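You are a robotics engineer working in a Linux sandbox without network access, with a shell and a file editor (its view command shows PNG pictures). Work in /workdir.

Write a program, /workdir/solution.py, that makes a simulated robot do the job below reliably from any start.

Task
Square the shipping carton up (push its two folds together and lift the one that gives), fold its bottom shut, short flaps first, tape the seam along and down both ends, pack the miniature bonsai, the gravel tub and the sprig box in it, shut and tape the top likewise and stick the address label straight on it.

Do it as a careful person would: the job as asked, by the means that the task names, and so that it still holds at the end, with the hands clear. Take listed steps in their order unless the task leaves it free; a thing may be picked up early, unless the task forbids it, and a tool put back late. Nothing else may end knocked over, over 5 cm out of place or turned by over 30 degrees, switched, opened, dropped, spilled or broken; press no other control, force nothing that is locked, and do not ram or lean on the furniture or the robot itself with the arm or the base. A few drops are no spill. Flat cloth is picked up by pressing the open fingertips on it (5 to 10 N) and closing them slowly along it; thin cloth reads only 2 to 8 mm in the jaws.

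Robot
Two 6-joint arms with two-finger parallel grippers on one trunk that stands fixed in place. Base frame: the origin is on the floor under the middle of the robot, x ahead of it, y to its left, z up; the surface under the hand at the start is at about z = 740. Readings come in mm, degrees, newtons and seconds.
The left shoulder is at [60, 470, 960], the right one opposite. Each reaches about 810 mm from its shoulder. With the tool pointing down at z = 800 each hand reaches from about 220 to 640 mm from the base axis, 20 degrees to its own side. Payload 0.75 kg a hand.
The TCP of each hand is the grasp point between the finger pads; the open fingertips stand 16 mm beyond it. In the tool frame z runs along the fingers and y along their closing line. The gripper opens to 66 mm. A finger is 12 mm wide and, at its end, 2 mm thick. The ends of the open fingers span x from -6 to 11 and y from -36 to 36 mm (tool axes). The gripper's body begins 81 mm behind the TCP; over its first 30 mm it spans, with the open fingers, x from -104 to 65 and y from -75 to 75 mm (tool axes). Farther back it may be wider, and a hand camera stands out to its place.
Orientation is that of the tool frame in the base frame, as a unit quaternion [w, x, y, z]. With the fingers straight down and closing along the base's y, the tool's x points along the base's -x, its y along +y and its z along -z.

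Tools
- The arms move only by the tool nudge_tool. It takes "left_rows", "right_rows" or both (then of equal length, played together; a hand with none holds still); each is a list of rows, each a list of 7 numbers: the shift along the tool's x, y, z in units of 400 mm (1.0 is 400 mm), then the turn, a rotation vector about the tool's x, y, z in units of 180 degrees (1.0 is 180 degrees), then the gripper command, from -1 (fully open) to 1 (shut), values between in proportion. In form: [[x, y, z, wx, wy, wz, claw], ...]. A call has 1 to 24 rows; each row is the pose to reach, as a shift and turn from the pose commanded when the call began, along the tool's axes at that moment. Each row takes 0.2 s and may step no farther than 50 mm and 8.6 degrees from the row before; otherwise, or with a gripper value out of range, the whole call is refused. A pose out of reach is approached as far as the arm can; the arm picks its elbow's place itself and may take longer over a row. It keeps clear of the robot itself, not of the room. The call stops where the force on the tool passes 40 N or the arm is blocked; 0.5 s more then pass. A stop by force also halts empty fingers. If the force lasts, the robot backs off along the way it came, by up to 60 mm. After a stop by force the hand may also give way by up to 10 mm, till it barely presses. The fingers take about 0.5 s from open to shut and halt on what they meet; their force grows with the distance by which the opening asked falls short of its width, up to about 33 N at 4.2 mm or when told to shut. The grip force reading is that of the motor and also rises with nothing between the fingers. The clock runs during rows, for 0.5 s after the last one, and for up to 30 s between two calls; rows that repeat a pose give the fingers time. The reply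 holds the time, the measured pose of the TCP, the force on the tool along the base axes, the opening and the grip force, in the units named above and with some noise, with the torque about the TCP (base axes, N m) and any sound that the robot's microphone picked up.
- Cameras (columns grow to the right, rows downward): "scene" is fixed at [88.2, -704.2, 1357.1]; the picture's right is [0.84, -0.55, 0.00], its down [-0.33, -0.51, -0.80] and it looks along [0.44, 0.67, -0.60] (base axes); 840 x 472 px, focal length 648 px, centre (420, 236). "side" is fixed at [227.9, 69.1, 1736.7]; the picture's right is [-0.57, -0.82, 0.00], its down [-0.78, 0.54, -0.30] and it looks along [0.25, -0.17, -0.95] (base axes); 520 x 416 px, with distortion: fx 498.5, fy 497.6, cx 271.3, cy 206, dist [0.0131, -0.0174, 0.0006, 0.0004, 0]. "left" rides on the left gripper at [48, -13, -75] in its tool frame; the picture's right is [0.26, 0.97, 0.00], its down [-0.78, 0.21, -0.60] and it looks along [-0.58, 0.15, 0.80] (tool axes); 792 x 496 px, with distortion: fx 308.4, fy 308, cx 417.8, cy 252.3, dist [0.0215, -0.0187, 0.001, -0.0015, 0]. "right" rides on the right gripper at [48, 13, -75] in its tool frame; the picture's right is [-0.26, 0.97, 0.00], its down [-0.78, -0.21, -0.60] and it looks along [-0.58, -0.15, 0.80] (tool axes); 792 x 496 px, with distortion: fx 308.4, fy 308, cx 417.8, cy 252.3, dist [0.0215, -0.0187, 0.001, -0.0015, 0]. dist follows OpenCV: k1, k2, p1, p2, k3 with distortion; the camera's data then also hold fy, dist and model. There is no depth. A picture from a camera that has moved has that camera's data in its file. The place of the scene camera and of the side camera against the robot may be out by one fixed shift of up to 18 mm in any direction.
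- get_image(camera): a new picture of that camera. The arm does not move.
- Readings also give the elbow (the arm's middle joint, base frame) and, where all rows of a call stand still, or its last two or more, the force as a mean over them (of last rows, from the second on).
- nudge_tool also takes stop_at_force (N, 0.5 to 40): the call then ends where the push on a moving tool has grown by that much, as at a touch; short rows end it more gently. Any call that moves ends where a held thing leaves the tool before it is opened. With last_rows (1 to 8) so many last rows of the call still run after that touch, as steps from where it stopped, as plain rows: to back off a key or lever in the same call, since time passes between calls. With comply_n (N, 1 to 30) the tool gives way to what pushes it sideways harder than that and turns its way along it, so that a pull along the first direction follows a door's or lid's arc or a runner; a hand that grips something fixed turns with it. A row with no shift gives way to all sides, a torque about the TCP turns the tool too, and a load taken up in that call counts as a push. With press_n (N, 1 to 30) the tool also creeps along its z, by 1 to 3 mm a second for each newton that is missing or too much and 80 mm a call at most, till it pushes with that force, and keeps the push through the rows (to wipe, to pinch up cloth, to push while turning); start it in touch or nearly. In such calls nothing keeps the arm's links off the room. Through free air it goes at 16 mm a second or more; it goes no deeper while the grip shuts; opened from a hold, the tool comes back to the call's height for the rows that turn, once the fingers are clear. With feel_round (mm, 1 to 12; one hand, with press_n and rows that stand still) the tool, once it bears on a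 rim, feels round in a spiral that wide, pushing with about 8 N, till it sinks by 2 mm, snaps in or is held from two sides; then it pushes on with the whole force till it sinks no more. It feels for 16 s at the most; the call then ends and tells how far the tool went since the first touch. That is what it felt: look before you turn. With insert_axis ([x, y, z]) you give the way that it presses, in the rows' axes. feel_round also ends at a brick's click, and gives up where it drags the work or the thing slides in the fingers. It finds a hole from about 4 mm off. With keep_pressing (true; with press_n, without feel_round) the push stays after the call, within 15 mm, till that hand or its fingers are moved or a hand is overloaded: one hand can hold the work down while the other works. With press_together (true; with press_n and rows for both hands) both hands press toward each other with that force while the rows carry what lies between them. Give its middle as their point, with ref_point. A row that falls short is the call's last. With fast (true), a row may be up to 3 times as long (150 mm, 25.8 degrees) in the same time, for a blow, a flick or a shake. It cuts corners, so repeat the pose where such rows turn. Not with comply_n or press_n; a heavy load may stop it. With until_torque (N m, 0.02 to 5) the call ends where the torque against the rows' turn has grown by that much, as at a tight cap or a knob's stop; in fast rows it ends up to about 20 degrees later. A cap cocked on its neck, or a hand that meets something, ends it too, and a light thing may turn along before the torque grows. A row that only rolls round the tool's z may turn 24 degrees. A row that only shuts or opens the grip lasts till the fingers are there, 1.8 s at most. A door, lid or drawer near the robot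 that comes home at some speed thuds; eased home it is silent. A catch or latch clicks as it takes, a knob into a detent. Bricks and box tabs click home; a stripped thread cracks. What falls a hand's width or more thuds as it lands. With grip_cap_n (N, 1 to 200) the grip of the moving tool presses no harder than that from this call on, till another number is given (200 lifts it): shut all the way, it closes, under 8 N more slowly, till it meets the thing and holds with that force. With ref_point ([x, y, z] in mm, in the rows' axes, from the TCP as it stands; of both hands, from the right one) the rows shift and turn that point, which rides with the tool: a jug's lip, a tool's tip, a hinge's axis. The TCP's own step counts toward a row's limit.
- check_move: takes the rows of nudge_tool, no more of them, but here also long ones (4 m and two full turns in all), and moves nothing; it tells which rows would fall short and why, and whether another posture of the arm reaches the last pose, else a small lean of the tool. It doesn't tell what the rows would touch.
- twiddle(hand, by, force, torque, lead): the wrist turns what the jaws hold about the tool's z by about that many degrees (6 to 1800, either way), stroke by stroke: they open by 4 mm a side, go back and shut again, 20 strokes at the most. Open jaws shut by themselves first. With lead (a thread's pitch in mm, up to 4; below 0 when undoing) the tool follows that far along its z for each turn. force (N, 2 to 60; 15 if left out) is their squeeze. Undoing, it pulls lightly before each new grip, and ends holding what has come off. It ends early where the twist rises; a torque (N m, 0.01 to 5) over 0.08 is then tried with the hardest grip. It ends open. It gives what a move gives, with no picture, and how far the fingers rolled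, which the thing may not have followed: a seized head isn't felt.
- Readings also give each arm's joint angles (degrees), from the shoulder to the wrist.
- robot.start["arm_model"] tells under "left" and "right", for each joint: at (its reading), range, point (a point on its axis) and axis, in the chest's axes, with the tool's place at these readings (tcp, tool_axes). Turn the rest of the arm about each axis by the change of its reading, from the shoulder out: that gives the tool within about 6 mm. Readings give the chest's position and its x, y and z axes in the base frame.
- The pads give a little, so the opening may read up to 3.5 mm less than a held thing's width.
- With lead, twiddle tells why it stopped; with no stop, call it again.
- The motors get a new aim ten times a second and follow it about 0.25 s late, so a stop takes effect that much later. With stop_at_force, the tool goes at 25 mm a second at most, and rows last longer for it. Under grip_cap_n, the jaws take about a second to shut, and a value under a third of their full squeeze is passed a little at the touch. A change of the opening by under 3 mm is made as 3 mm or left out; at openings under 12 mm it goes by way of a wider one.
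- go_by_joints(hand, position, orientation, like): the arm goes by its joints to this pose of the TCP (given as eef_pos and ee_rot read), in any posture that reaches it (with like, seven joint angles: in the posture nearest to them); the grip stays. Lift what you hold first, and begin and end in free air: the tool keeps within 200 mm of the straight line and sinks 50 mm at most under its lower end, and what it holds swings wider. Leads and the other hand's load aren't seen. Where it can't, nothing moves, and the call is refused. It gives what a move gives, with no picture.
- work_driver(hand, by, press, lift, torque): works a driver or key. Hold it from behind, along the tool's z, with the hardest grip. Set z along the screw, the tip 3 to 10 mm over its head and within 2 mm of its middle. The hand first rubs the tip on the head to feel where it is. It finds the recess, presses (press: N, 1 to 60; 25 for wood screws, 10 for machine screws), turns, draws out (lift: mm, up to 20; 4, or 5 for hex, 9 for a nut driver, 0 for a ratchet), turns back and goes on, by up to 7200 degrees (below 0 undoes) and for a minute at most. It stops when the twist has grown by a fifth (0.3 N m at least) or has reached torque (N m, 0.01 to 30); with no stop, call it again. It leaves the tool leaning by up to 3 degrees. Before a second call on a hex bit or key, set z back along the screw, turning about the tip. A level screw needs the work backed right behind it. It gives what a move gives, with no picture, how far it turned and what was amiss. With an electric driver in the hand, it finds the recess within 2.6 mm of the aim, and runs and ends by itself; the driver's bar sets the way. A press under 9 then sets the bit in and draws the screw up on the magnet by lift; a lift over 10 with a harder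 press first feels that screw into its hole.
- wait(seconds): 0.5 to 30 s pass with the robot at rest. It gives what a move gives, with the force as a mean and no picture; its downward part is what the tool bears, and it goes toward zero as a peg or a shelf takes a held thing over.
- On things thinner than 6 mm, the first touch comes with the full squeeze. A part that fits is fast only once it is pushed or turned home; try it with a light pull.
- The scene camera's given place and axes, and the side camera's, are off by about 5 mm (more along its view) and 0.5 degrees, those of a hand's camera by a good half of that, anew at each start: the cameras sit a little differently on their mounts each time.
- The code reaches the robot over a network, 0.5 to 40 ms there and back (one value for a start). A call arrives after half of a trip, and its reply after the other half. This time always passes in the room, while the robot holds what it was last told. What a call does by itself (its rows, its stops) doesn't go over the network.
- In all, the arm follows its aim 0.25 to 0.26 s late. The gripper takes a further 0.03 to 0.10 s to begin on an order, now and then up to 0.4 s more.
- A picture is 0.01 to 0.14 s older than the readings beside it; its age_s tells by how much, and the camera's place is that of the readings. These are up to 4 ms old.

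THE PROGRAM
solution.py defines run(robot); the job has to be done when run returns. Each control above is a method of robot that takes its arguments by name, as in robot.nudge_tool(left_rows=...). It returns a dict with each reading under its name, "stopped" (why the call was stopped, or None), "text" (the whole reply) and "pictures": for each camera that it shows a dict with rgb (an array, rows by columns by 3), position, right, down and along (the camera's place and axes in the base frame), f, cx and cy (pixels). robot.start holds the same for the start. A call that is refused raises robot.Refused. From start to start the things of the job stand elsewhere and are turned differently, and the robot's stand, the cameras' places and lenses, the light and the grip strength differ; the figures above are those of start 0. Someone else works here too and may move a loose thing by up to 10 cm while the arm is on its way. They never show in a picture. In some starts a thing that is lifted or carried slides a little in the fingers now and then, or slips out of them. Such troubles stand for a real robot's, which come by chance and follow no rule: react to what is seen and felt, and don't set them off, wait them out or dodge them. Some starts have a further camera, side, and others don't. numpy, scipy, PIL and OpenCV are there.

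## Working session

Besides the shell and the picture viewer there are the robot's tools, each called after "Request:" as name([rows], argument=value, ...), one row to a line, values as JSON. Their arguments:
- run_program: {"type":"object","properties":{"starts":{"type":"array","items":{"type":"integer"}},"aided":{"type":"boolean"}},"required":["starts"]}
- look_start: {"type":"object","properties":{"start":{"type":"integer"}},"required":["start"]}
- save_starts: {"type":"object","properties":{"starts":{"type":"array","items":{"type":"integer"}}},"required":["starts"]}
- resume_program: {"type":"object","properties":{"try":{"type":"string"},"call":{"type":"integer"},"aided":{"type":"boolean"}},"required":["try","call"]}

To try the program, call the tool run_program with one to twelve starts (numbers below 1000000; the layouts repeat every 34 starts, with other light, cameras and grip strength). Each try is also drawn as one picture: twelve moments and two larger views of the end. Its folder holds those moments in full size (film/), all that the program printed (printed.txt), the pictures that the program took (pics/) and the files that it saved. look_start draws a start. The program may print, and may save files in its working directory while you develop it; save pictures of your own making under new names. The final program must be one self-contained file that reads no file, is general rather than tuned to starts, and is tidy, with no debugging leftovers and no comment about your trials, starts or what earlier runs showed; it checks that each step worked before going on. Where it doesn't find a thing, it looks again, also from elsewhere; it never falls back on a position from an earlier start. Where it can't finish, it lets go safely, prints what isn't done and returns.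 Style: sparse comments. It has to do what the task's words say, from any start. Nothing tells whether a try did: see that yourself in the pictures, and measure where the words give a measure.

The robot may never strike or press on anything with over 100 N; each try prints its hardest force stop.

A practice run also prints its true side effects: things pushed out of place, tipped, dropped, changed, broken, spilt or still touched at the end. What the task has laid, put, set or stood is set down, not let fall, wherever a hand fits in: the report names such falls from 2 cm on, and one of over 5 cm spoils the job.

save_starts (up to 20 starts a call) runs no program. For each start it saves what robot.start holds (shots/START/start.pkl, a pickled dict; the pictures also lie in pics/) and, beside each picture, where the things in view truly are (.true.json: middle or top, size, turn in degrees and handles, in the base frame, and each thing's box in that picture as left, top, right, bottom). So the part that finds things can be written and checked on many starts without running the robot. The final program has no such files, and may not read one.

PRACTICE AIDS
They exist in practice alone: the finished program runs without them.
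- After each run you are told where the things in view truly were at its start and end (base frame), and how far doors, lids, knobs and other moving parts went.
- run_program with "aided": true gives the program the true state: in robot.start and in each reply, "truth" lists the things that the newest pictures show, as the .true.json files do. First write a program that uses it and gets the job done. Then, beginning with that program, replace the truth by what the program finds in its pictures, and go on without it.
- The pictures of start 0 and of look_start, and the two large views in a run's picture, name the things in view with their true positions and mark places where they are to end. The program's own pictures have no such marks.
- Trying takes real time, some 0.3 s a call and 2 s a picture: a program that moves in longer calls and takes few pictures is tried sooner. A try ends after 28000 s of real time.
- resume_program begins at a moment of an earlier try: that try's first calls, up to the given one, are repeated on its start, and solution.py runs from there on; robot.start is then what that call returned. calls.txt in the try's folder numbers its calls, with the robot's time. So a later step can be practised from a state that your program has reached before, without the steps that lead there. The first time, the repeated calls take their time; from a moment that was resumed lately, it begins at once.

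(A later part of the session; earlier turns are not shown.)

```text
start 57: the program ran to its end; ended at 1271 s after 1084 calls; force stops 0; side effects: none; picture: runs/113_start57/film.png
truly, at the start (base frame, mm): shipping carton middle [471.0, -131.0, 742.0], turned -77.0 degrees; miniature bonsai middle [326.0, 75.0, 783.0], turned -23.0 degrees; shipping carton inside top [423.0, -143.0, 818.0], turned -77.0 degrees; gravel tub middle [458.0, 290.0, 771.0], turned 137.0 degrees; sprig box middle [354.0, 255.0, 757.0], turned -112.0 degrees; address label middle [598.0, 165.0, 815.0], turned -89.0 degrees; shipping carton left bottom flap middle [376.0, -117.0, 748.0], turned to 0.0 degrees (shut 90.0, open 0.0); shipping carton front bottom flap middle [380.0, -152.0, 742.0], turned to 0.0 degrees (shut 90.0, open 0.0); shipping carton left wall middle [463.0, -97.0, 748.0], turned to 2.0 degrees (shut 90.0, open 0.0); shipping carton back bottom flap middle [413.0, -298.0, 751.0], turned to 0.0 degrees (shut 90.0, open 0.0); shipping carton left top flap middle [551.0, -77.0, 748.0], turned to 0.0 degrees (shut 90.0, open 0.0); shipping carton back wall middle [505.0, -278.0, 751.0], turned to 178.0 degrees (shut 90.0, open 0.0); shipping carton front top flap middle [563.0, -110.0, 742.0], turned to 0.0 degrees (shut 90.0, open 0.0); shipping carton back top flap middle [596.0, -257.0, 751.0], turned to 0.0 degrees (shut 90.0, open 0.0); label feeder middle [624.0, 165.0, 777.0], turned -89.0 degrees
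truly, at the end (base frame, mm): miniature bonsai middle [392.0, -184.0, 786.0], turned 170.0 degrees; shipping carton inside top [384.0, -176.0, 748.0], turned -50.0 degrees; gravel tub middle [436.0, -236.0, 778.0], turned -71.0 degrees; sprig box middle [345.0, -130.0, 765.0], turned -51.0 degrees; address label middle [370.0, -188.0, 855.0], turned -140.0 degrees; shipping carton right top flap middle [432.0, -233.0, 849.0], turned to 89.9 degrees (shut 90.0, open 0.0); shipping carton back top flap middle [356.0, -202.0, 853.0], turned to 90.3 degrees (shut 90.0, open 0.0); shipping carton back wall middle [327.0, -227.0, 797.0], turned to 90.6 degrees (shut 90.0, open 0.0); shipping carton right wall middle [457.0, -262.0, 797.0], turned to 89.4 degrees (shut 90.0, open 0.0); red tape gun middle [500.0, -495.0, 769.0], turned -5.0 degrees; shipping carton front top flap middle [414.0, -151.0, 853.0], turned to 90.2 degrees (shut 90.0, open 0.0); shipping carton left top flap middle [337.0, -120.0, 849.0], turned to 90.0 degrees (shut 90.0, open 0.0); shipping carton back bottom flap middle [356.0, -202.0, 742.0], turned to 90.0 degrees (shut 90.0, open 0.0); shipping carton front bottom flap middle [414.0, -151.0, 742.0], turned to 90.0 degrees (shut 90.0, open 0.0); shipping carton left wall middle [312.0, -91.0, 797.0], turned to 89.4 degrees (shut 90.0, open 0.0); shipping carton left bottom flap middle [337.0, -120.0, 745.0], turned to 89.7 degrees (shut 90.0, open 0.0)
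truly, parts that move: shipping carton left bottom flap turns from 90 (shut) to 0 (open) degrees: 0 at the start, 0 to 141.7 on the way, 89.7 at the end; shipping carton front bottom flap turns from 90 (shut) to 0 (open) degrees: 0 at the start, -2.8 to 90.3 on the way, 90 at the end; shipping carton left wall turns from 90 (shut) to 0 (open) degrees: 2 at the start, 2 to 134.6 on the way, 89.4 at the end; shipping carton back bottom flap turns from 90 (shut) to 0 (open) degrees: 0 at the start, -5.9 to 90.3 on the way, 90 at the end; shipping carton left top flap turns from 90 (shut) to 0 (open) degrees: 0 at the start, 0 to 141.3 on the way, 90 at the end; shipping carton back wall turns from 90 (shut) to 0 (open) degrees: 178 at the start, 45.4 to 178 on the way, 90.6 at the end; shipping carton front top flap turns from 90 (shut) to 0 (open) degrees: 0 at the start, -44.2 to 90.3 on the way, 90.2 at the end; shipping carton back top flap turns from 90 (shut) to 0 (open) degrees: 0 at the start, -44.8 to 90.3 on the way, 90.3 at the end

start 58: the program ran to its end; ended at 1475 s after 1241 calls; force stops 2, the hardest at 40 N; side effects: none; picture: runs/113_start58/film.png
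truly, at the start (base frame, mm): shipping carton middle [405.0, -145.0, 742.0], turned -79.0 degrees; miniature bonsai middle [574.0, 261.0, 783.0], turned -52.0 degrees; shipping carton inside top [356.0, -154.0, 818.0], turned -79.0 degrees; gravel tub middle [466.0, 97.0, 771.0], turned -175.0 degrees; sprig box middle [371.0, 109.0, 757.0], turned 163.0 degrees; address label middle [585.0, 113.0, 815.0], turned -114.0 degrees; shipping carton left wall middle [399.0, -110.0, 748.0], turned to 2.0 degrees (shut 90.0, open 0.0); shipping carton left bottom flap middle [310.0, -127.0, 748.0], turned to 0.0 degrees (shut 90.0, open 0.0); shipping carton front bottom flap middle [313.0, -162.0, 742.0], turned to 0.0 degrees (shut 90.0, open 0.0); shipping carton back wall middle [433.0, -292.0, 751.0], turned to 178.0 degrees (shut 90.0, open 0.0); shipping carton back bottom flap middle [340.0, -309.0, 751.0], turned to 0.0 degrees (shut 90.0, open 0.0); shipping carton left top flap middle [487.0, -94.0, 748.0], turned to 0.0 degrees (shut 90.0, open 0.0); shipping carton front top flap middle [497.0, -128.0, 742.0], turned to 0.0 degrees (shut 90.0, open 0.0); shipping carton back top flap middle [525.0, -275.0, 751.0], turned to 0.0 degrees (shut 90.0, open 0.0); red tape gun middle [507.0, -479.0, 769.0], turned -2.0 degrees; label feeder middle [608.0, 103.0, 777.0], turned -114.0 degrees
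truly, at the end (base frame, mm): shipping carton middle [436.0, -118.0, 797.0], turned -48.0 degrees; miniature bonsai middle [391.0, -180.0, 788.0], turned 107.0 degrees; shipping carton inside top [379.0, -169.0, 748.0], turned -48.0 degrees; gravel tub middle [434.0, -225.0, 778.0], turned -11.0 degrees; sprig box middle [336.0, -125.0, 765.0], turned 132.0 degrees; address label middle [364.0, -184.0, 855.0], turned -139.0 degrees; shipping carton right top flap middle [428.0, -225.0, 849.0], turned to 90.0 degrees (shut 90.0, open 0.0); shipping carton back top flap middle [351.0, -196.0, 853.0], turned to 90.3 degrees (shut 90.0, open 0.0); shipping carton back wall middle [323.0, -222.0, 797.0], turned to 90.6 degrees (shut 90.0, open 0.0); shipping carton right wall middle [454.0, -253.0, 797.0], turned to 89.4 degrees (shut 90.0, open 0.0); shipping carton front top flap middle [408.0, -144.0, 853.0], turned to 90.2 degrees (shut 90.0, open 0.0); red tape gun middle [509.0, -485.0, 769.0], turned 0.0 degrees; shipping carton left top flap middle [331.0, -115.0, 849.0], turned to 90.0 degrees (shut 90.0, open 0.0); shipping carton back bottom flap middle [351.0, -196.0, 742.0], turned to 90.0 degrees (shut 90.0, open 0.0); shipping carton front bottom flap middle [408.0, -144.0, 742.0], turned to 90.0 degrees (shut 90.0, open 0.0); shipping carton left wall middle [305.0, -87.0, 797.0], turned to 89.4 degrees (shut 90.0, open 0.0)
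truly, parts that move: shipping carton left wall turns from 90 (shut) to 0 (open) degrees: 2 at the start, 2 to 132.7 on the way, 89.4 at the end; shipping carton left bottom flap turns from 90 (shut) to 0 (open) degrees: 0 at the start, 0 to 141 on the way, 89.7 at the end; shipping carton front bottom flap turns from 90 (shut) to 0 (open) degrees: 0 at the start, -3.8 to 90.3 on the way, 90 at the end; shipping carton back wall turns from 90 (shut) to 0 (open) degrees: 178 at the start, 47.3 to 178 on the way, 90.6 at the end; shipping carton back bottom flap turns from 90 (shut) to 0 (open) degrees: 0 at the start, -5.2 to 90.3 on the way, 90 at the end; shipping carton left top flap turns from 90 (shut) to 0 (open) degrees: 0 at the start, 0 to 141.2 on the way, 90 at the end; shipping carton front top flap turns from 90 (shut) to 0 (open) degrees: 0 at the start, -45.9 to 90.3 on the way, 90.2 at the end; shipping carton back top flap turns from 90 (shut) to 0 (open) degrees: 0 at the start, -44.8 to 90.3 on the way, 90.3 at the end

start 59: the program ran to its end; ended at 1373 s after 1193 calls; force stops 0; side effects: none; picture: runs/113_start59/film.png
truly, at the start (base frame, mm): shipping carton middle [444.0, -36.0, 742.0], turned -66.0 degrees; miniature bonsai middle [597.0, 117.0, 783.0], turned -108.0 degrees; shipping carton inside top [399.0, -56.0, 818.0], turned -66.0 degrees; gravel tub middle [386.0, 292.0, 771.0], turned 151.0 degrees; sprig box middle [349.0, 172.0, 757.0], turned -178.0 degrees; address label middle [587.0, 261.0, 815.0], turned -111.0 degrees; shipping carton front bottom flap middle [358.0, -74.0, 742.0], turned to 0.0 degrees (shut 90.0, open 0.0); shipping carton left bottom flap middle [348.0, -40.0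, 748.0], turned to 0.0 degrees (shut 90.0, open 0.0); shipping carton back bottom flap middle [419.0, -211.0, 751.0], turned to 0.0 degrees (shut 90.0, open 0.0); shipping carton left wall middle [430.0, -4.0, 748.0], turned to 2.0 degrees (shut 90.0, open 0.0); shipping carton right bottom flap middle [437.0, -241.0, 744.0], turned to -0.0 degrees (shut 90.0, open 0.0); shipping carton back wall middle [505.0, -173.0, 751.0], turned to 178.0 degrees (shut 90.0, open 0.0); label feeder middle [611.0, 252.0, 777.0], turned -111.0 degrees; shipping carton right wall middle [520.0, -205.0, 744.0], turned to 2.0 degrees (shut 90.0, open 0.0); shipping carton left top flap middle [512.0, 33.0, 748.0], turned to 0.0 degrees (shut 90.0, open 0.0); shipping carton front top flap middle [530.0, 3.0, 742.0], turned to 0.0 degrees (shut 90.0, open 0.0)
truly, at the end (base frame, mm): shipping carton middle [432.0, -114.0, 797.0], turned -50.0 degrees; miniature bonsai middle [385.0, -173.0, 788.0], turned 2.0 degrees; shipping carton inside top [374.0, -164.0, 748.0], turned -50.0 degrees; gravel tub middle [427.0, -221.0, 778.0], turned -58.0 degrees; sprig box middle [332.0, -117.0, 765.0], turned 128.0 degrees; address label middle [357.0, -177.0, 855.0], turned -139.0 degrees; shipping carton right top flap middle [422.0, -221.0, 849.0], turned to 90.0 degrees (shut 90.0, open 0.0); shipping carton back top flap middle [345.0, -190.0, 853.0], turned to 90.3 degrees (shut 90.0, open 0.0); red tape gun middle [460.0, -451.0, 769.0], turned 9.0 degrees; shipping carton back wall middle [316.0, -215.0, 797.0], turned to 90.6 degrees (shut 90.0, open 0.0); shipping carton right wall middle [447.0, -250.0, 797.0], turned to 89.4 degrees (shut 90.0, open 0.0); shipping carton front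 top flap middle [403.0, -139.0, 853.0], turned to 90.2 degrees (shut 90.0, open 0.0); shipping carton left top flap middle [326.0, -109.0, 849.0], turned to 90.0 degrees (shut 90.0, open 0.0); shipping carton back bottom flap middle [345.0, -190.0, 742.0], turned to 90.0 degrees (shut 90.0, open 0.0); shipping carton front bottom flap middle [403.0, -139.0, 742.0], turned to 90.0 degrees (shut 90.0, open 0.0); shipping carton left wall middle [301.0, -80.0, 797.0], turned to 89.4 degrees (shut 90.0, open 0.0)
truly, parts that move: shipping carton front bottom flap turns from 90 (shut) to 0 (open) degrees: 0 at the start, -4.4 to 90.3 on the way, 90 at the end; shipping carton left bottom flap turns from 90 (shut) to 0 (open) degrees: 0 at the start, 0 to 141.2 on the way, 89.7 at the end; shipping carton back bottom flap turns from 90 (shut) to 0 (open) degrees: 0 at the start, -6 to 90.3 on the way, 90 at the end; shipping carton left wall turns from 90 (shut) to 0 (open) degrees: 2 at the start, 2 to 135 on the way, 89.4 at the end; shipping carton right bottom flap turns from 90 (shut) to 0 (open) degrees: -0 at the start, -3.9 to 141.3 on the way, 89.7 at the end; shipping carton back wall turns from 90 (shut) to 0 (open) degrees: 178 at the start, 45 to 178 on the way, 90.6 at the end; shipping carton right wall turns from 90 (shut) to 0 (open) degrees: 2 at the start, 2 to 135 on the way, 89.4 at the end; shipping carton left top flap turns from 90 (shut) to 0 (open) degrees: 0 at the start, 0 to 141.6 on the way, 90 at the end

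start 60: the program ran to its end; ended at 299 s after 181 calls; force stops 0; side effects: none; picture: runs/113_start60/film.png
truly, at the start (base frame, mm): miniature bonsai middle [299.0, -10.0, 783.0], turned 30.0 degrees; shipping carton inside top [486.0, -216.0, 818.0], turned -94.0 degrees; gravel tub middle [360.0, 81.0, 771.0], turned 124.0 degrees; sprig box middle [495.0, -29.0, 757.0], turned -11.0 degrees; address label middle [547.0, 102.0, 815.0], turned -93.0 degrees; shipping carton left bottom flap middle [448.0, -179.0, 748.0], turned to 0.0 degrees (shut 90.0, open 0.0); shipping carton front bottom flap middle [442.0, -213.0, 742.0], turned to 0.0 degrees (shut 90.0, open 0.0); label feeder middle [573.0, 101.0, 777.0], turned -93.0 degrees; shipping carton back bottom flap middle [433.0, -363.0, 751.0], turned to 0.0 degrees (shut 90.0, open 0.0); shipping carton left wall middle [538.0, -184.0, 748.0], turned to 2.0 degrees (shut 90.0, open 0.0); shipping carton right bottom flap middle [434.0, -398.0, 744.0], turned to -0.0 degrees (shut 90.0, open 0.0)
truly, at the end (base frame, mm): shipping carton middle [536.0, -219.0, 742.0], turned -94.0 degrees; miniature bonsai middle [469.0, 286.0, 783.0], turned 57.0 degrees; shipping carton inside top [486.0, -216.0, 818.0], turned -94.0 degrees; gravel tub middle [359.0, 286.0, 771.0], turned 145.0 degrees; sprig box middle [495.0, -29.0, 757.0], turned -11.0 degrees; address label middle [547.0, 102.0, 815.0], turned -93.0 degrees; shipping carton back bottom flap middle [433.0, -363.0, 751.0], turned to 0.0 degrees (shut 90.0, open 0.0); shipping carton right bottom flap middle [434.0, -398.0, 744.0], turned to -0.0 degrees (shut 90.0, open 0.0); shipping carton back wall middle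 [526.0, -369.0, 751.0], turned to 178.0 degrees (shut 90.0, open 0.0); shipping carton right wall middle [524.0, -404.0, 744.0], turned to 2.0 degrees (shut 90.0, open 0.0); shipping carton front bottom flap middle [442.0, -213.0, 742.0], turned to 0.0 degrees (shut 90.0, open 0.0); red tape gun middle [526.0, -583.0, 769.0], turned 12.0 degrees; shipping carton left bottom flap middle [448.0, -179.0, 748.0], turned to 0.0 degrees (shut 90.0, open 0.0); shipping carton right top flap middle [614.0, -410.0, 744.0], turned to -0.0 degrees (shut 90.0, open 0.0); shipping carton back top flap middle [620.0, -375.0, 751.0], turned to 0.0 degrees (shut 90.0, open 0.0); shipping carton left wall middle [538.0, -184.0, 748.0], turned to 2.0 degrees (shut 90.0, open 0.0)
truly, parts that move: shipping carton left bottom flap turns from 90 (shut) to 0 (open) degrees: 0 at the start, 0 to 0 on the way, 0 at the end; shipping carton front bottom flap turns from 90 (shut) to 0 (open) degrees: 0 at the start, 0 to 0 on the way, 0 at the end; shipping carton back bottom flap turns from 90 (shut) to 0 (open) degrees: 0 at the start, 0 to 0 on the way, 0 at the end; shipping carton left wall turns from 90 (shut) to 0 (open) degrees: 2 at the start, 2 to 2 on the way, 2 at the end; shipping carton right bottom flap turns from 90 (shut) to 0 (open) degrees: -0 at the start, -0 to -0 on the way, -0 at the end; shipping carton back wall turns from 90 (shut) to 0 (open) degrees: 178 at the start, 178 to 178 on the way, 178 at the end; shipping carton right wall turns from 90 (shut) to 0 (open) degrees: 2 at the start, 2 to 2 on the way, 2 at the end; shipping carton right top flap turns from 90 (shut) to 0 (open) degrees: -0 at the start, -0 to -0 on the way, -0 at the end

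start 61: the program ran to its end; ended at 1302 s after 1155 calls; force stops 0; side effects: none; picture: runs/113_start61/film.png
truly, at the start (base frame, mm): shipping carton middle [405.0, -197.0, 742.0], turned -90.0 degrees; miniature bonsai middle [561.0, -34.0, 783.0], turned 139.0 degrees; shipping carton inside top [356.0, -197.0, 818.0], turned -90.0 degrees; gravel tub middle [317.0, 118.0, 771.0], turned -7.0 degrees; sprig box middle [378.0, -8.0, 757.0], turned 18.0 degrees; address label middle [496.0, 87.0, 815.0], turned -81.0 degrees; label feeder middle [522.0, 91.0, 777.0], turned -81.0 degrees; shipping carton left bottom flap middle [315.0, -162.0, 748.0], turned to 0.0 degrees (shut 90.0, open 0.0); shipping carton front bottom flap middle [311.0, -197.0, 742.0], turned to 0.0 degrees (shut 90.0, open 0.0); shipping carton left wall middle [405.0, -162.0, 748.0], turned to 2.0 degrees (shut 90.0, open 0.0); shipping carton back bottom flap middle [312.0, -347.0, 751.0], turned to 0.0 degrees (shut 90.0, open 0.0); shipping carton left top flap middle [495.0, -161.0, 748.0], turned to 0.0 degrees (shut 90.0, open 0.0); shipping carton back wall middle [406.0, -347.0, 751.0], turned to 178.0 degrees (shut 90.0, open 0.0); shipping carton front top flap middle [499.0, -197.0, 742.0], turned to 0.0 degrees (shut 90.0, open 0.0); shipping carton right bottom flap middle [316.0, -382.0, 744.0], turned to -0.0 degrees (shut 90.0, open 0.0); shipping carton right wall middle [406.0, -382.0, 744.0], turned to 2.0 degrees (shut 90.0, open 0.0)
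truly, at the end (base frame, mm): shipping carton middle [430.0, -122.0, 797.0], turned -49.0 degrees; miniature bonsai middle [385.0, -184.0, 788.0], turned -19.0 degrees; shipping carton inside top [372.0, -172.0, 748.0], turned -49.0 degrees; gravel tub middle [427.0, -232.0, 778.0], turned 161.0 degrees; sprig box middle [328.0, -127.0, 765.0], turned -51.0 degrees; address label middle [353.0, -183.0, 855.0], turned -139.0 degrees; shipping carton right top flap middle [420.0, -228.0, 849.0], turned to 90.0 degrees (shut 90.0, open 0.0); shipping carton back top flap middle [343.0, -198.0, 853.0], turned to 90.3 degrees (shut 90.0, open 0.0); shipping carton back wall middle [314.0, -223.0, 797.0], turned to 90.5 degrees (shut 90.0, open 0.0); shipping carton right wall middle [445.0, -257.0, 797.0], turned to 89.5 degrees (shut 90.0, open 0.0); shipping carton front top flap middle [401.0, -147.0, 853.0], turned to 90.2 degrees (shut 90.0, open 0.0); shipping carton left top flap middle [324.0, -116.0, 849.0], turned to 90.0 degrees (shut 90.0, open 0.0); shipping carton back bottom flap middle [343.0, -198.0, 742.0], turned to 90.0 degrees (shut 90.0, open 0.0); red tape gun middle [479.0, -623.0, 769.0], turned 32.0 degrees; shipping carton front bottom flap middle [401.0, -147.0, 742.0], turned to 90.0 degrees (shut 90.0, open 0.0); shipping carton left wall middle [299.0, -88.0, 797.0], turned to 89.5 degrees (shut 90.0, open 0.0)
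truly, parts that move: shipping carton left bottom flap turns from 90 (shut) to 0 (open) degrees: 0 at the start, -0.2 to 141.1 on the way, 89.7 at the end; shipping carton front bottom flap turns from 90 (shut) to 0 (open) degrees: 0 at the start, -2.4 to 90.3 on the way, 90 at the end; shipping carton left wall turns from 90 (shut) to 0 (open) degrees: 2 at the start, 2 to 135 on the way, 89.5 at the end; shipping carton back bottom flap turns from 90 (shut) to 0 (open) degrees: 0 at the start, -4.9 to 90.3 on the way, 90 at the end; shipping carton left top flap turns from 90 (shut) to 0 (open) degrees: 0 at the start, 0 to 141.3 on the way, 90 at the end; shipping carton back wall turns from 90 (shut) to 0 (open) degrees: 178 at the start, 45 to 178 on the way, 90.5 at the end; shipping carton front top flap turns from 90 (shut) to 0 (open) degrees: 0 at the start, -45.5 to 90.3 on the way, 90.2 at the end; shipping carton right bottom flap turns from 90 (shut) to 0 (open) degrees: -0 at the start, -2.1 to 140.9 on the way, 89.7 at the end

start 63: the program ran to its end; ended at 1094 s after 844 calls; force stops 0; side effects: post sprigs was dropped, not set down; sprig box was let fall 9 cm into its place; picture: runs/113_start63/film.png
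truly, at the start (base frame, mm): shipping carton middle [416.0, -97.0, 742.0], turned -96.0 degrees; miniature bonsai middle [385.0, 78.0, 783.0], turned -136.0 degrees; shipping carton inside top [367.0, -93.0, 818.0], turned -96.0 degrees; gravel tub middle [288.0, 58.0, 771.0], turned 5.0 degrees; sprig box middle [320.0, 242.0, 757.0], turned 75.0 degrees; address label middle [555.0, 220.0, 815.0], turned -90.0 degrees; shipping carton left bottom flap middle [330.0, -54.0, 748.0], turned to 0.0 degrees (shut 90.0, open 0.0); shipping carton front bottom flap middle [323.0, -88.0, 742.0], turned to 0.0 degrees (shut 90.0, open 0.0); shipping carton left wall middle [419.0, -62.0, 748.0], turned to 2.0 degrees (shut 90.0, open 0.0); shipping carton back bottom flap middle [308.0, -237.0, 751.0], turned to 0.0 degrees (shut 90.0, open 0.0); shipping carton right bottom flap middle [308.0, -273.0, 744.0], turned to -0.0 degrees (shut 90.0, open 0.0); shipping carton back wall middle [401.0, -247.0, 751.0], turned to 178.0 degrees (shut 90.0, open 0.0); shipping carton left top flap middle [509.0, -71.0, 748.0], turned to 0.0 degrees (shut 90.0, open 0.0); shipping carton right wall middle [398.0, -282.0, 744.0], turned to 2.0 degrees (shut 90.0, open 0.0); shipping carton front top flap middle [509.0, -107.0, 742.0], turned to 0.0 degrees (shut 90.0, open 0.0); shipping carton back top flap middle [495.0, -256.0, 751.0], turned to 0.0 degrees (shut 90.0, open 0.0)
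truly, at the end (base frame, mm): shipping carton middle [446.0, 27.0, 797.0], turned -80.0 degrees; miniature bonsai middle [417.0, 278.0, 783.0], turned -107.0 degrees; shipping carton inside top [370.0, 14.0, 748.0], turned -80.0 degrees; gravel tub middle [400.0, 414.0, 771.0], turned 56.0 degrees; sprig box middle [400.0, 324.0, 765.0], turned 45.0 degrees; address label middle [555.0, 220.0, 815.0], turned -90.0 degrees; red tape gun middle [468.0, -459.0, 769.0], turned 9.0 degrees; shipping carton left top flap middle [352.0, 120.0, 887.0], turned to 1.5 degrees (shut 90.0, open 0.0); shipping carton right top flap middle [390.0, -100.0, 887.0], turned to 0.0 degrees (shut 90.0, open 0.0); shipping carton left wall middle [352.0, 121.0, 797.0], turned to 87.4 degrees (shut 90.0, open 0.0); shipping carton right wall middle [390.0, -100.0, 797.0], turned to 87.4 degrees (shut 90.0, open 0.0); label feeder middle [581.0, 220.0, 777.0], turned -90.0 degrees; shipping carton front top flap middle [458.0, 29.0, 889.0], turned to -19.1 degrees (shut 90.0, open 0.0); shipping carton left bottom flap middle [360.0, 84.0, 746.0], turned to 89.8 degrees (shut 90.0, open 0.0); shipping carton back top flap middle [282.0, -8.0, 889.0], turned to -21.1 degrees (shut 90.0, open 0.0)
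truly, parts that move: shipping carton left bottom flap turns from 90 (shut) to 0 (open) degrees: 0 at the start, -0.1 to 141.2 on the way, 89.8 at the end; shipping carton front bottom flap turns from 90 (shut) to 0 (open) degrees: 0 at the start, -5 to 90.3 on the way, 90.1 at the end; shipping carton left wall turns from 90 (shut) to 0 (open) degrees: 2 at the start, 2 to 134.5 on the way, 87.4 at the end; shipping carton back bottom flap turns from 90 (shut) to 0 (open) degrees: 0 at the start, -5.1 to 90.3 on the way, 90.1 at the end; shipping carton right bottom flap turns from 90 (shut) to 0 (open) degrees: -0 at the start, -0.1 to 141 on the way, 89.9 at the end; shipping carton back wall turns from 90 (shut) to 0 (open) degrees: 178 at the start, 45.5 to 178 on the way, 92.6 at the end; shipping carton left top flap turns from 90 (shut) to 0 (open) degrees: 0 at the start, 0 to 1.6 on the way, 1.5 at the end; shipping carton right wall turns from 90 (shut) to 0 (open) degrees: 2 at the start, 2 to 134.5 on the way, 87.4 at the end

start 64: the program ran to its end; ended at 1640 s after 1290 calls; force stops 1, the hardest at 48 N; side effects: none; picture: runs/113_start64/film.png
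truly, at the start (base frame, mm): shipping carton middle [472.0, -110.0, 742.0], turned -62.0 degrees; miniature bonsai middle [386.0, 195.0, 783.0], turned -148.0 degrees; shipping carton inside top [428.0, -133.0, 818.0], turned -62.0 degrees; gravel tub middle [453.0, 99.0, 771.0], turned -15.0 degrees; sprig box middle [310.0, -11.0, 757.0], turned -109.0 degrees; address label middle [574.0, 124.0, 815.0], turned -118.0 degrees; shipping carton left bottom flap middle [376.0, -121.0, 748.0], turned to 0.0 degrees (shut 90.0, open 0.0); shipping carton front bottom flap middle [389.0, -154.0, 742.0], turned to 0.0 degrees (shut 90.0, open 0.0); shipping carton left wall middle [455.0, -79.0, 748.0], turned to 2.0 degrees (shut 90.0, open 0.0); shipping carton back bottom flap middle [460.0, -286.0, 751.0], turned to 0.0 degrees (shut 90.0, open 0.0); label feeder middle [597.0, 112.0, 777.0], turned -118.0 degrees; shipping carton right bottom flap middle [480.0, -315.0, 744.0], turned to -0.0 degrees (shut 90.0, open 0.0); shipping carton back wall middle [543.0, -242.0, 751.0], turned to 178.0 degrees (shut 90.0, open 0.0); shipping carton left top flap middle [534.0, -36.0, 748.0], turned to 0.0 degrees (shut 90.0, open 0.0); shipping carton front top flap middle [554.0, -65.0, 742.0], turned to 0.0 degrees (shut 90.0, open 0.0); shipping carton right wall middle [560.0, -273.0, 744.0], turned to 2.0 degrees (shut 90.0, open 0.0)
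truly, at the end (base frame, mm): shipping carton middle [435.0, -125.0, 797.0], turned -49.0 degrees; miniature bonsai middle [393.0, -188.0, 789.0], turned 21.0 degrees; gravel tub middle [433.0, -233.0, 778.0], turned 112.0 degrees; sprig box middle [335.0, -131.0, 765.0], turned 129.0 degrees; address label middle [361.0, -192.0, 855.0], turned -139.0 degrees; shipping carton right top flap middle [425.0, -231.0, 849.0], turned to 90.0 degrees (shut 90.0, open 0.0); shipping carton back top flap middle [348.0, -201.0, 853.0], turned to 90.3 degrees (shut 90.0, open 0.0); shipping carton back wall middle [319.0, -226.0, 797.0], turned to 90.4 degrees (shut 90.0, open 0.0); shipping carton right wall middle [450.0, -260.0, 797.0], turned to 89.6 degrees (shut 90.0, open 0.0); shipping carton front top flap middle [406.0, -150.0, 853.0], turned to 90.2 degrees (shut 90.0, open 0.0); shipping carton left top flap middle [329.0, -120.0, 849.0], turned to 90.0 degrees (shut 90.0, open 0.0); shipping carton back bottom flap middle [348.0, -201.0, 742.0], turned to 90.0 degrees (shut 90.0, open 0.0); red tape gun middle [520.0, -567.0, 769.0], turned 32.0 degrees; shipping carton left wall middle [304.0, -91.0, 797.0], turned to 89.6 degrees (shut 90.0, open 0.0); shipping carton left bottom flap middle [329.0, -120.0, 745.0], turned to 89.7 degrees (shut 90.0, open 0.0)
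truly, parts that move: shipping carton left bottom flap turns from 90 (shut) to 0 (open) degrees: 0 at the start, 0 to 141 on the way, 89.7 at the end; shipping carton front bottom flap turns from 90 (shut) to 0 (open) degrees: 0 at the start, -2 to 90.3 on the way, 90 at the end; shipping carton left wall turns from 90 (shut) to 0 (open) degrees: 2 at the start, 2 to 135 on the way, 89.6 at the end; shipping carton back bottom flap turns from 90 (shut) to 0 (open) degrees: 0 at the start, -5.2 to 90.3 on the way, 90 at the end; shipping carton right bottom flap turns from 90 (shut) to 0 (open) degrees: -0 at the start, -1.2 to 122.3 on the way, 89.7 at the end; shipping carton back wall turns from 90 (shut) to 0 (open) degrees: 178 at the start, 45 to 178 on the way, 90.4 at the end; shipping carton left top flap turns from 90 (shut) to 0 (open) degrees: 0 at the start, 0 to 141.2 on the way, 90 at the end; shipping carton front top flap turns from 90 (shut) to 0 (open) degrees: 0 at the start, -45.3 to 90.3 on the way, 90.2 at the end

start 65: the program ran to its end; ended at 1325 s after 1176 calls; force stops 0; side effects: none; picture: runs/113_start65/film.png
truly, at the start (base frame, mm): miniature bonsai middle [559.0, 266.0, 783.0], turned 58.0 degrees; shipping carton inside top [460.0, -138.0, 818.0], turned -102.0 degrees; gravel tub middle [400.0, 53.0, 771.0], turned 128.0 degrees; sprig box middle [517.0, 74.0, 757.0], turned -148.0 degrees; address label middle [674.0, 162.0, 815.0], turned -81.0 degrees; shipping carton left bottom flap middle [428.0, -95.0, 748.0], turned to 0.0 degrees (shut 90.0, open 0.0); shipping carton front bottom flap middle [417.0, -128.0, 742.0], turned to 0.0 degrees (shut 90.0, open 0.0); shipping carton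 back bottom flap middle [386.0, -275.0, 751.0], turned to 0.0 degrees (shut 90.0, open 0.0); shipping carton left wall middle [516.0, -114.0, 748.0], turned to 2.0 degrees (shut 90.0, open 0.0); shipping carton right bottom flap middle [382.0, -310.0, 744.0], turned to -0.0 degrees (shut 90.0, open 0.0); shipping carton back wall middle [478.0, -295.0, 751.0], turned to 178.0 degrees (shut 90.0, open 0.0); shipping carton right wall middle [470.0, -329.0, 744.0], turned to 2.0 degrees (shut 90.0, open 0.0); shipping carton left top flap middle [604.0, -132.0, 748.0], turned to 0.0 degrees (shut 90.0, open 0.0); shipping carton front top flap middle [601.0, -168.0, 742.0], turned to 0.0 degrees (shut 90.0, open 0.0); shipping carton back top flap middle [570.0, -314.0, 751.0], turned to 0.0 degrees (shut 90.0, open 0.0); shipping carton right top flap middle [558.0, -348.0, 744.0], turned to -0.0 degrees (shut 90.0, open 0.0)
truly, at the end (base frame, mm): shipping carton middle [493.0, -119.0, 797.0], turned -47.0 degrees; miniature bonsai middle [443.0, -178.0, 786.0], turned -153.0 degrees; shipping carton inside top [436.0, -171.0, 748.0], turned -47.0 degrees; gravel tub middle [491.0, -225.0, 778.0], turned -58.0 degrees; sprig box middle [392.0, -126.0, 765.0], turned 130.0 degrees; address label middle [420.0, -185.0, 855.0], turned -136.0 degrees; shipping carton back top flap middle [409.0, -198.0, 853.0], turned to 90.3 degrees (shut 90.0, open 0.0); shipping carton right top flap middle [486.0, -226.0, 849.0], turned to 90.0 degrees (shut 90.0, open 0.0); shipping carton back wall middle [381.0, -224.0, 797.0], turned to 90.6 degrees (shut 90.0, open 0.0); shipping carton right wall middle [512.0, -254.0, 797.0], turned to 89.4 degrees (shut 90.0, open 0.0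); shipping carton front top flap middle [465.0, -145.0, 853.0], turned to 90.2 degrees (shut 90.0, open 0.0); shipping carton left top flap middle [387.0, -117.0, 849.0], turned to 90.0 degrees (shut 90.0, open 0.0); shipping carton back bottom flap middle [409.0, -198.0, 742.0], turned to 90.0 degrees (shut 90.0, open 0.0); red tape gun middle [592.0, -513.0, 769.0], turned 5.0 degrees; shipping carton left wall middle [361.0, -89.0, 797.0], turned to 89.4 degrees (shut 90.0, open 0.0); shipping carton left bottom flap middle [387.0, -117.0, 745.0], turned to 89.7 degrees (shut 90.0, open 0.0)
truly, parts that move: shipping carton left bottom flap turns from 90 (shut) to 0 (open) degrees: 0 at the start, -0.1 to 140.8 on the way, 89.7 at the end; shipping carton front bottom flap turns from 90 (shut) to 0 (open) degrees: 0 at the start, -4.3 to 90.3 on the way, 90 at the end; shipping carton back bottom flap turns from 90 (shut) to 0 (open) degrees: 0 at the start, -5.5 to 90.3 on the way, 90 at the end; shipping carton left wall turns from 90 (shut) to 0 (open) degrees: 2 at the start, 2 to 135 on the way, 89.4 at the end; shipping carton right bottom flap turns from 90 (shut) to 0 (open) degrees: -0 at the start, -1.3 to 141.4 on the way, 89.7 at the end; shipping carton back wall turns from 90 (shut) to 0 (open) degrees: 178 at the start, 45 to 178 on the way, 90.6 at the end; shipping carton right wall turns from 90 (shut) to 0 (open) degrees: 2 at the start, 2 to 135 on the way, 89.4 at the end; shipping carton left top flap turns from 90 (shut) to 0 (open) degrees: 0 at the start, 0 to 141.1 on the way, 90 at the end

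start 67: the program ran to its end; ended at 1335 s after 1150 calls; force stops 0; side effects: none; picture: runs/113_start67/film.png
truly, at the start (base frame, mm): miniature bonsai middle [438.0, 100.0, 783.0], turned 51.0 degrees; shipping carton inside top [446.0, -94.0, 818.0], turned -96.0 degrees; gravel tub middle [361.0, 270.0, 771.0], turned -2.0 degrees; sprig box middle [332.0, 74.0, 757.0], turned -133.0 degrees; address label middle [558.0, 158.0, 815.0], turned -83.0 degrees; shipping carton left bottom flap middle [409.0, -55.0, 748.0], turned to 0.0 degrees (shut 90.0, open 0.0); shipping carton front bottom flap middle [402.0, -89.0, 742.0], turned to 0.0 degrees (shut 90.0, open 0.0); shipping carton back bottom flap middle [386.0, -238.0, 751.0], turned to 0.0 degrees (shut 90.0, open 0.0); shipping carton left wall middle [499.0, -64.0, 748.0], turned to 2.0 degrees (shut 90.0, open 0.0); shipping carton right bottom flap middle [387.0, -274.0, 744.0], turned to -0.0 degrees (shut 90.0, open 0.0); shipping carton back wall middle [480.0, -248.0, 751.0], turned to 178.0 degrees (shut 90.0, open 0.0); shipping carton right wall middle [476.0, -283.0, 744.0], turned to 2.0 degrees (shut 90.0, open 0.0); label feeder middle [584.0, 161.0, 777.0], turned -83.0 degrees; shipping carton left top flap middle [588.0, -73.0, 748.0], turned to 0.0 degrees (shut 90.0, open 0.0); shipping carton front top flap middle [589.0, -108.0, 742.0], turned to 0.0 degrees (shut 90.0, open 0.0); shipping carton back top flap middle [573.0, -258.0, 751.0], turned to 0.0 degrees (shut 90.0, open 0.0)
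truly, at the end (base frame, mm): shipping carton middle [440.0, -119.0, 797.0], turned -49.0 degrees; miniature bonsai middle [392.0, -179.0, 788.0], turned -134.0 degrees; shipping carton inside top [382.0, -169.0, 748.0], turned -49.0 degrees; gravel tub middle [437.0, -226.0, 778.0], turned -175.0 degrees; sprig box middle [341.0, -123.0, 765.0], turned -52.0 degrees; address label middle [365.0, -182.0, 855.0], turned -139.0 degrees; shipping carton right top flap middle [430.0, -226.0, 849.0], turned to 90.0 degrees (shut 90.0, open 0.0); shipping carton back top flap middle [354.0, -195.0, 853.0], turned to 90.3 degrees (shut 90.0, open 0.0); shipping carton back wall middle [325.0, -220.0, 797.0], turned to 90.6 degrees (shut 90.0, open 0.0); shipping carton right wall middle [455.0, -255.0, 797.0], turned to 89.4 degrees (shut 90.0, open 0.0); red tape gun middle [486.0, -487.0, 769.0], turned 25.0 degrees; shipping carton front top flap middle [411.0, -144.0, 853.0], turned to 90.2 degrees (shut 90.0, open 0.0); shipping carton left top flap middle [335.0, -114.0, 849.0], turned to 90.0 degrees (shut 90.0, open 0.0); shipping carton back bottom flap middle [354.0, -195.0, 742.0], turned to 90.0 degrees (shut 90.0, open 0.0); shipping carton front bottom flap middle [411.0, -144.0, 742.0], turned to 90.0 degrees (shut 90.0, open 0.0); shipping carton left wall middle [310.0, -85.0, 797.0], turned to 89.4 degrees (shut 90.0, open 0.0)
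truly, parts that move: shipping carton left bottom flap turns from 90 (shut) to 0 (open) degrees: 0 at the start, 0 to 140.9 on the way, 89.7 at the end; shipping carton front bottom flap turns from 90 (shut) to 0 (open) degrees: 0 at the start, -3.9 to 90.3 on the way, 90 at the end; shipping carton back bottom flap turns from 90 (shut) to 0 (open) degrees: 0 at the start, -6.1 to 90.3 on the way, 90 at the end; shipping carton left wall turns from 90 (shut) to 0 (open) degrees: 2 at the start, 2 to 134.6 on the way, 89.4 at the end; shipping carton right bottom flap turns from 90 (shut) to 0 (open) degrees: -0 at the start, -2.6 to 140.9 on the way, 89.7 at the end; shipping carton back wall turns from 90 (shut) to 0 (open) degrees: 178 at the start, 45.4 to 178 on the way, 90.6 at the end; shipping carton right wall turns from 90 (shut) to 0 (open) degrees: 2 at the start, 2 to 134.6 on the way, 89.4 at the end; shipping carton left top flap turns from 90 (shut) to 0 (open) degrees: 0 at the start, 0 to 140.9 on the way, 90 at the end
```

```bash
cd /workdir; ./out 113 'Trouble|^[a-z_]+:[0-9]|review|Not done|right gun' 150 | awk '!s[$0]++ || /^#/' | head -100
```

```text
# runs/113_start54
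Trouble in the step "stand it up": a pose was out of reach
stand_up:1072 approach:751 settle:234 play:204 check:213
211 review <431,-107,-92.8 s49.1L 0,0,0,0> 88 |T 427,-107 y-93 t0 rb1
237 review <431,-107,-92.7 s49.1L 0,0,0,0> 89 |T 427,-107 y-93 t0 rb1
263 review <431,-107,-92.7 s49.1L 0,0,0,0> 87 |T 427,-107 y-93 t0 rb1
289 review <431,-107,-92.7 s49.1L 0,0,0,0> 88 |T 427,-107 y-93 t0 rb1
Not done: stand it up, square it, fold the bottom flaps, tape the bottom, put the tape gun back, turn the carton over, spread the top flaps, pack the 
# runs/113_start55
Trouble in the step "open the carton": the carton does not look as it should
open_tube:1067 push_folds:1058 track:643
159 review <475,-70,-83.7 s1.5L 0,0,0,0> 99 |T 473,-68 y-83 t0 
# runs/113_start56
Trouble in the step "open the carton": a pose was out of reach
open_tube:1064 bring_flat:1024 shove:865 move:220 play:204 check:213
153 review <346,-160,-97.4 s2.0L 0,0,0,0> 98 |T lw2
184 review <346,-160,-97.4 s2.0L 0,0,0,0> 98 |T lw2
open_tube:1064 bring_flat:1024 shove:864 approach:750 go:745 travel:293 play:204 check:213
209 review <346,-160,-97.4 s2.0L 0,0,0,0> 97 |T lw2
240 review <346,-160,-97.4 s2.0L 0,0,0,0> 98 |T lw2
Not done: open the carton, stand it up, square it, fold the bottom flaps, tape the bottom, put the tape gun back, turn the carton over, spread the top
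# runs/113_start57
Trouble in the step "make room for the carton": the sprig box has slipped out
make_room:827 play:204 check:213
100 review <469,-128,-76.9 s1.6L 0,0,0,0> 99 |T 471,-131 y-77 t0 
# runs/113_start58
Trouble in the step "open the carton": stopped in row 6 (right hand): the force on the tool passed its limit at 40 N (the readings are from after the 
open_tube:1065 pry:1038 move:220 play:204 check:213
192 review <477,-100,-95.8 s1.5L 0,0,0,0> 98 |T 477,-100 y-96 t0 
Trouble in the step "open the carton": stopped in row 7 (right hand): the force on the tool passed its limit at 40 N (the readings are from after the 
234 review <480,-101,-96.2 s1.5L 0,0,0,0> 97 |T 480,-101 y-96 t0 
# runs/113_start59
Trouble in the step "tape the top": stopped in row 4 (right hand): the held thing left the tool; the commanded pose is now the measured one
tape:1425 take_gun:1130 move:220 play:204 check:213
907 review <378,-171,-49.5 s90.3B 90,90,53,54> 94 |T 377,-170 y-50 t90 kt52 ft53 lt88 lw90 rt88
# runs/113_start60
Trouble in the step "make room for the carton": there is no place for the sprig box
make_room:826 take:792 close_in:761 <lambda>:826 parking:818
110 review <526,-219,-93.2 s2.6L 0,0,0,0> 89 |T 536,-219 y-94 t0 lw2
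131 review <527,-219,-93.1 s2.2L 0,0,0,0> 96 |T 536,-219 y-94 t0 lw2
152 review <526,-219,-93.1 s2.3L 0,0,0,0> 93 |T 536,-219 y-94 t0 lw2
173 review <526,-218,-93.3 s2.3L 0,0,0,0> 88 |T 536,-219 y-94 t0 lw2
Not done: make room for the carton, open the carton, stand it up, square it, fold the bottom flaps, tape the bottom, put the tape gun back, turn the c
# runs/113_start61
# runs/113_start63
Trouble in the step "pack the items": stopped in row 9 (left hand): the held thing left the tool; the commanded pose is now the measured one
pack_all:1356 pack:1346 move:220 play:204 check:213
614 review <345,56,-100.0 s92.7B 0.9,-0.2,-21,-21> 95 |T 342,50 y-101 t90 kt-21 ft-20 lw87
Trouble in the step "pack the items": the sprig box was missed
pack_all:1356 pack:1345 take:795
679 review <371,20,-78.6 s92.6B 1.9,0,-21,-21> 94 |T 442,33 y-79 t90 kt-21 ft-21 lt1 lw87
736 review <373,18,-79.9 s92.6B 2.1,0,-21,-21> 95 |T 445,29 y-80 t90 kt-21 ft-21 lt1 lw87
795 review <371,18,-79.8 s92.6B 1.6,0,-21,-21> 94 |T 443,29 y-80 t90 kt-21 ft-20 lt1 lw87
Not done: pack the items, fold the top flaps, tape the top, put the tape gun back again, stick the label on
# runs/113_start64
Trouble in the step "make room for the carton": stopped in row 1 (left hand): the force on the tool passed its limit at 48 N (the readings are from af
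make_room:826 take:793 settle:234 play:204 check:213
99 review <471,-108,-61.2 s1.7L 0,0,0,0> 98 |T 472,-110 y-62 t0 
Trouble in the step "tape the bottom": stopped in row 7 (right hand): the held thing left the tool; the commanded pose is now the measured one
tape:1425 lay_tape:1248 move:220 play:204 check:213
438 review <369,-169,-48.3 s87.6 90,90,54,53> 83 |T 370,-170 y-49 t90 kb53 kt1 fb53 ft2 lb89 lw88 rb89
494 right gun overturned gun 623,-603,156 510,-571,33
525 right gun overturned gun 517,-570,34 517,-570,34
# runs/113_start65
Trouble in the step "tape the bottom": the carton has slid out of reach
tape:1424
399 review <431,-162,-47.7 s87.6 89,85,51,50> 91 |T 436,-162 y-48 t90 kb50 fb51 ft2 lb89 lw87 rb89
# runs/113_start67
Trouble in the step "make room for the carton": the gravel tub was missed
make_room:826 take:795
85 review <493,-101,-95.5 s1.9L 0,0,0,0> 99 |T 495,-99 y-96 t0 
410 review <373,-173,-56.1 s88.3 90,90,51,49> 96 |T 376,-172 y-56 t90 kb49 fb50 lb88 lw88 rb88
```

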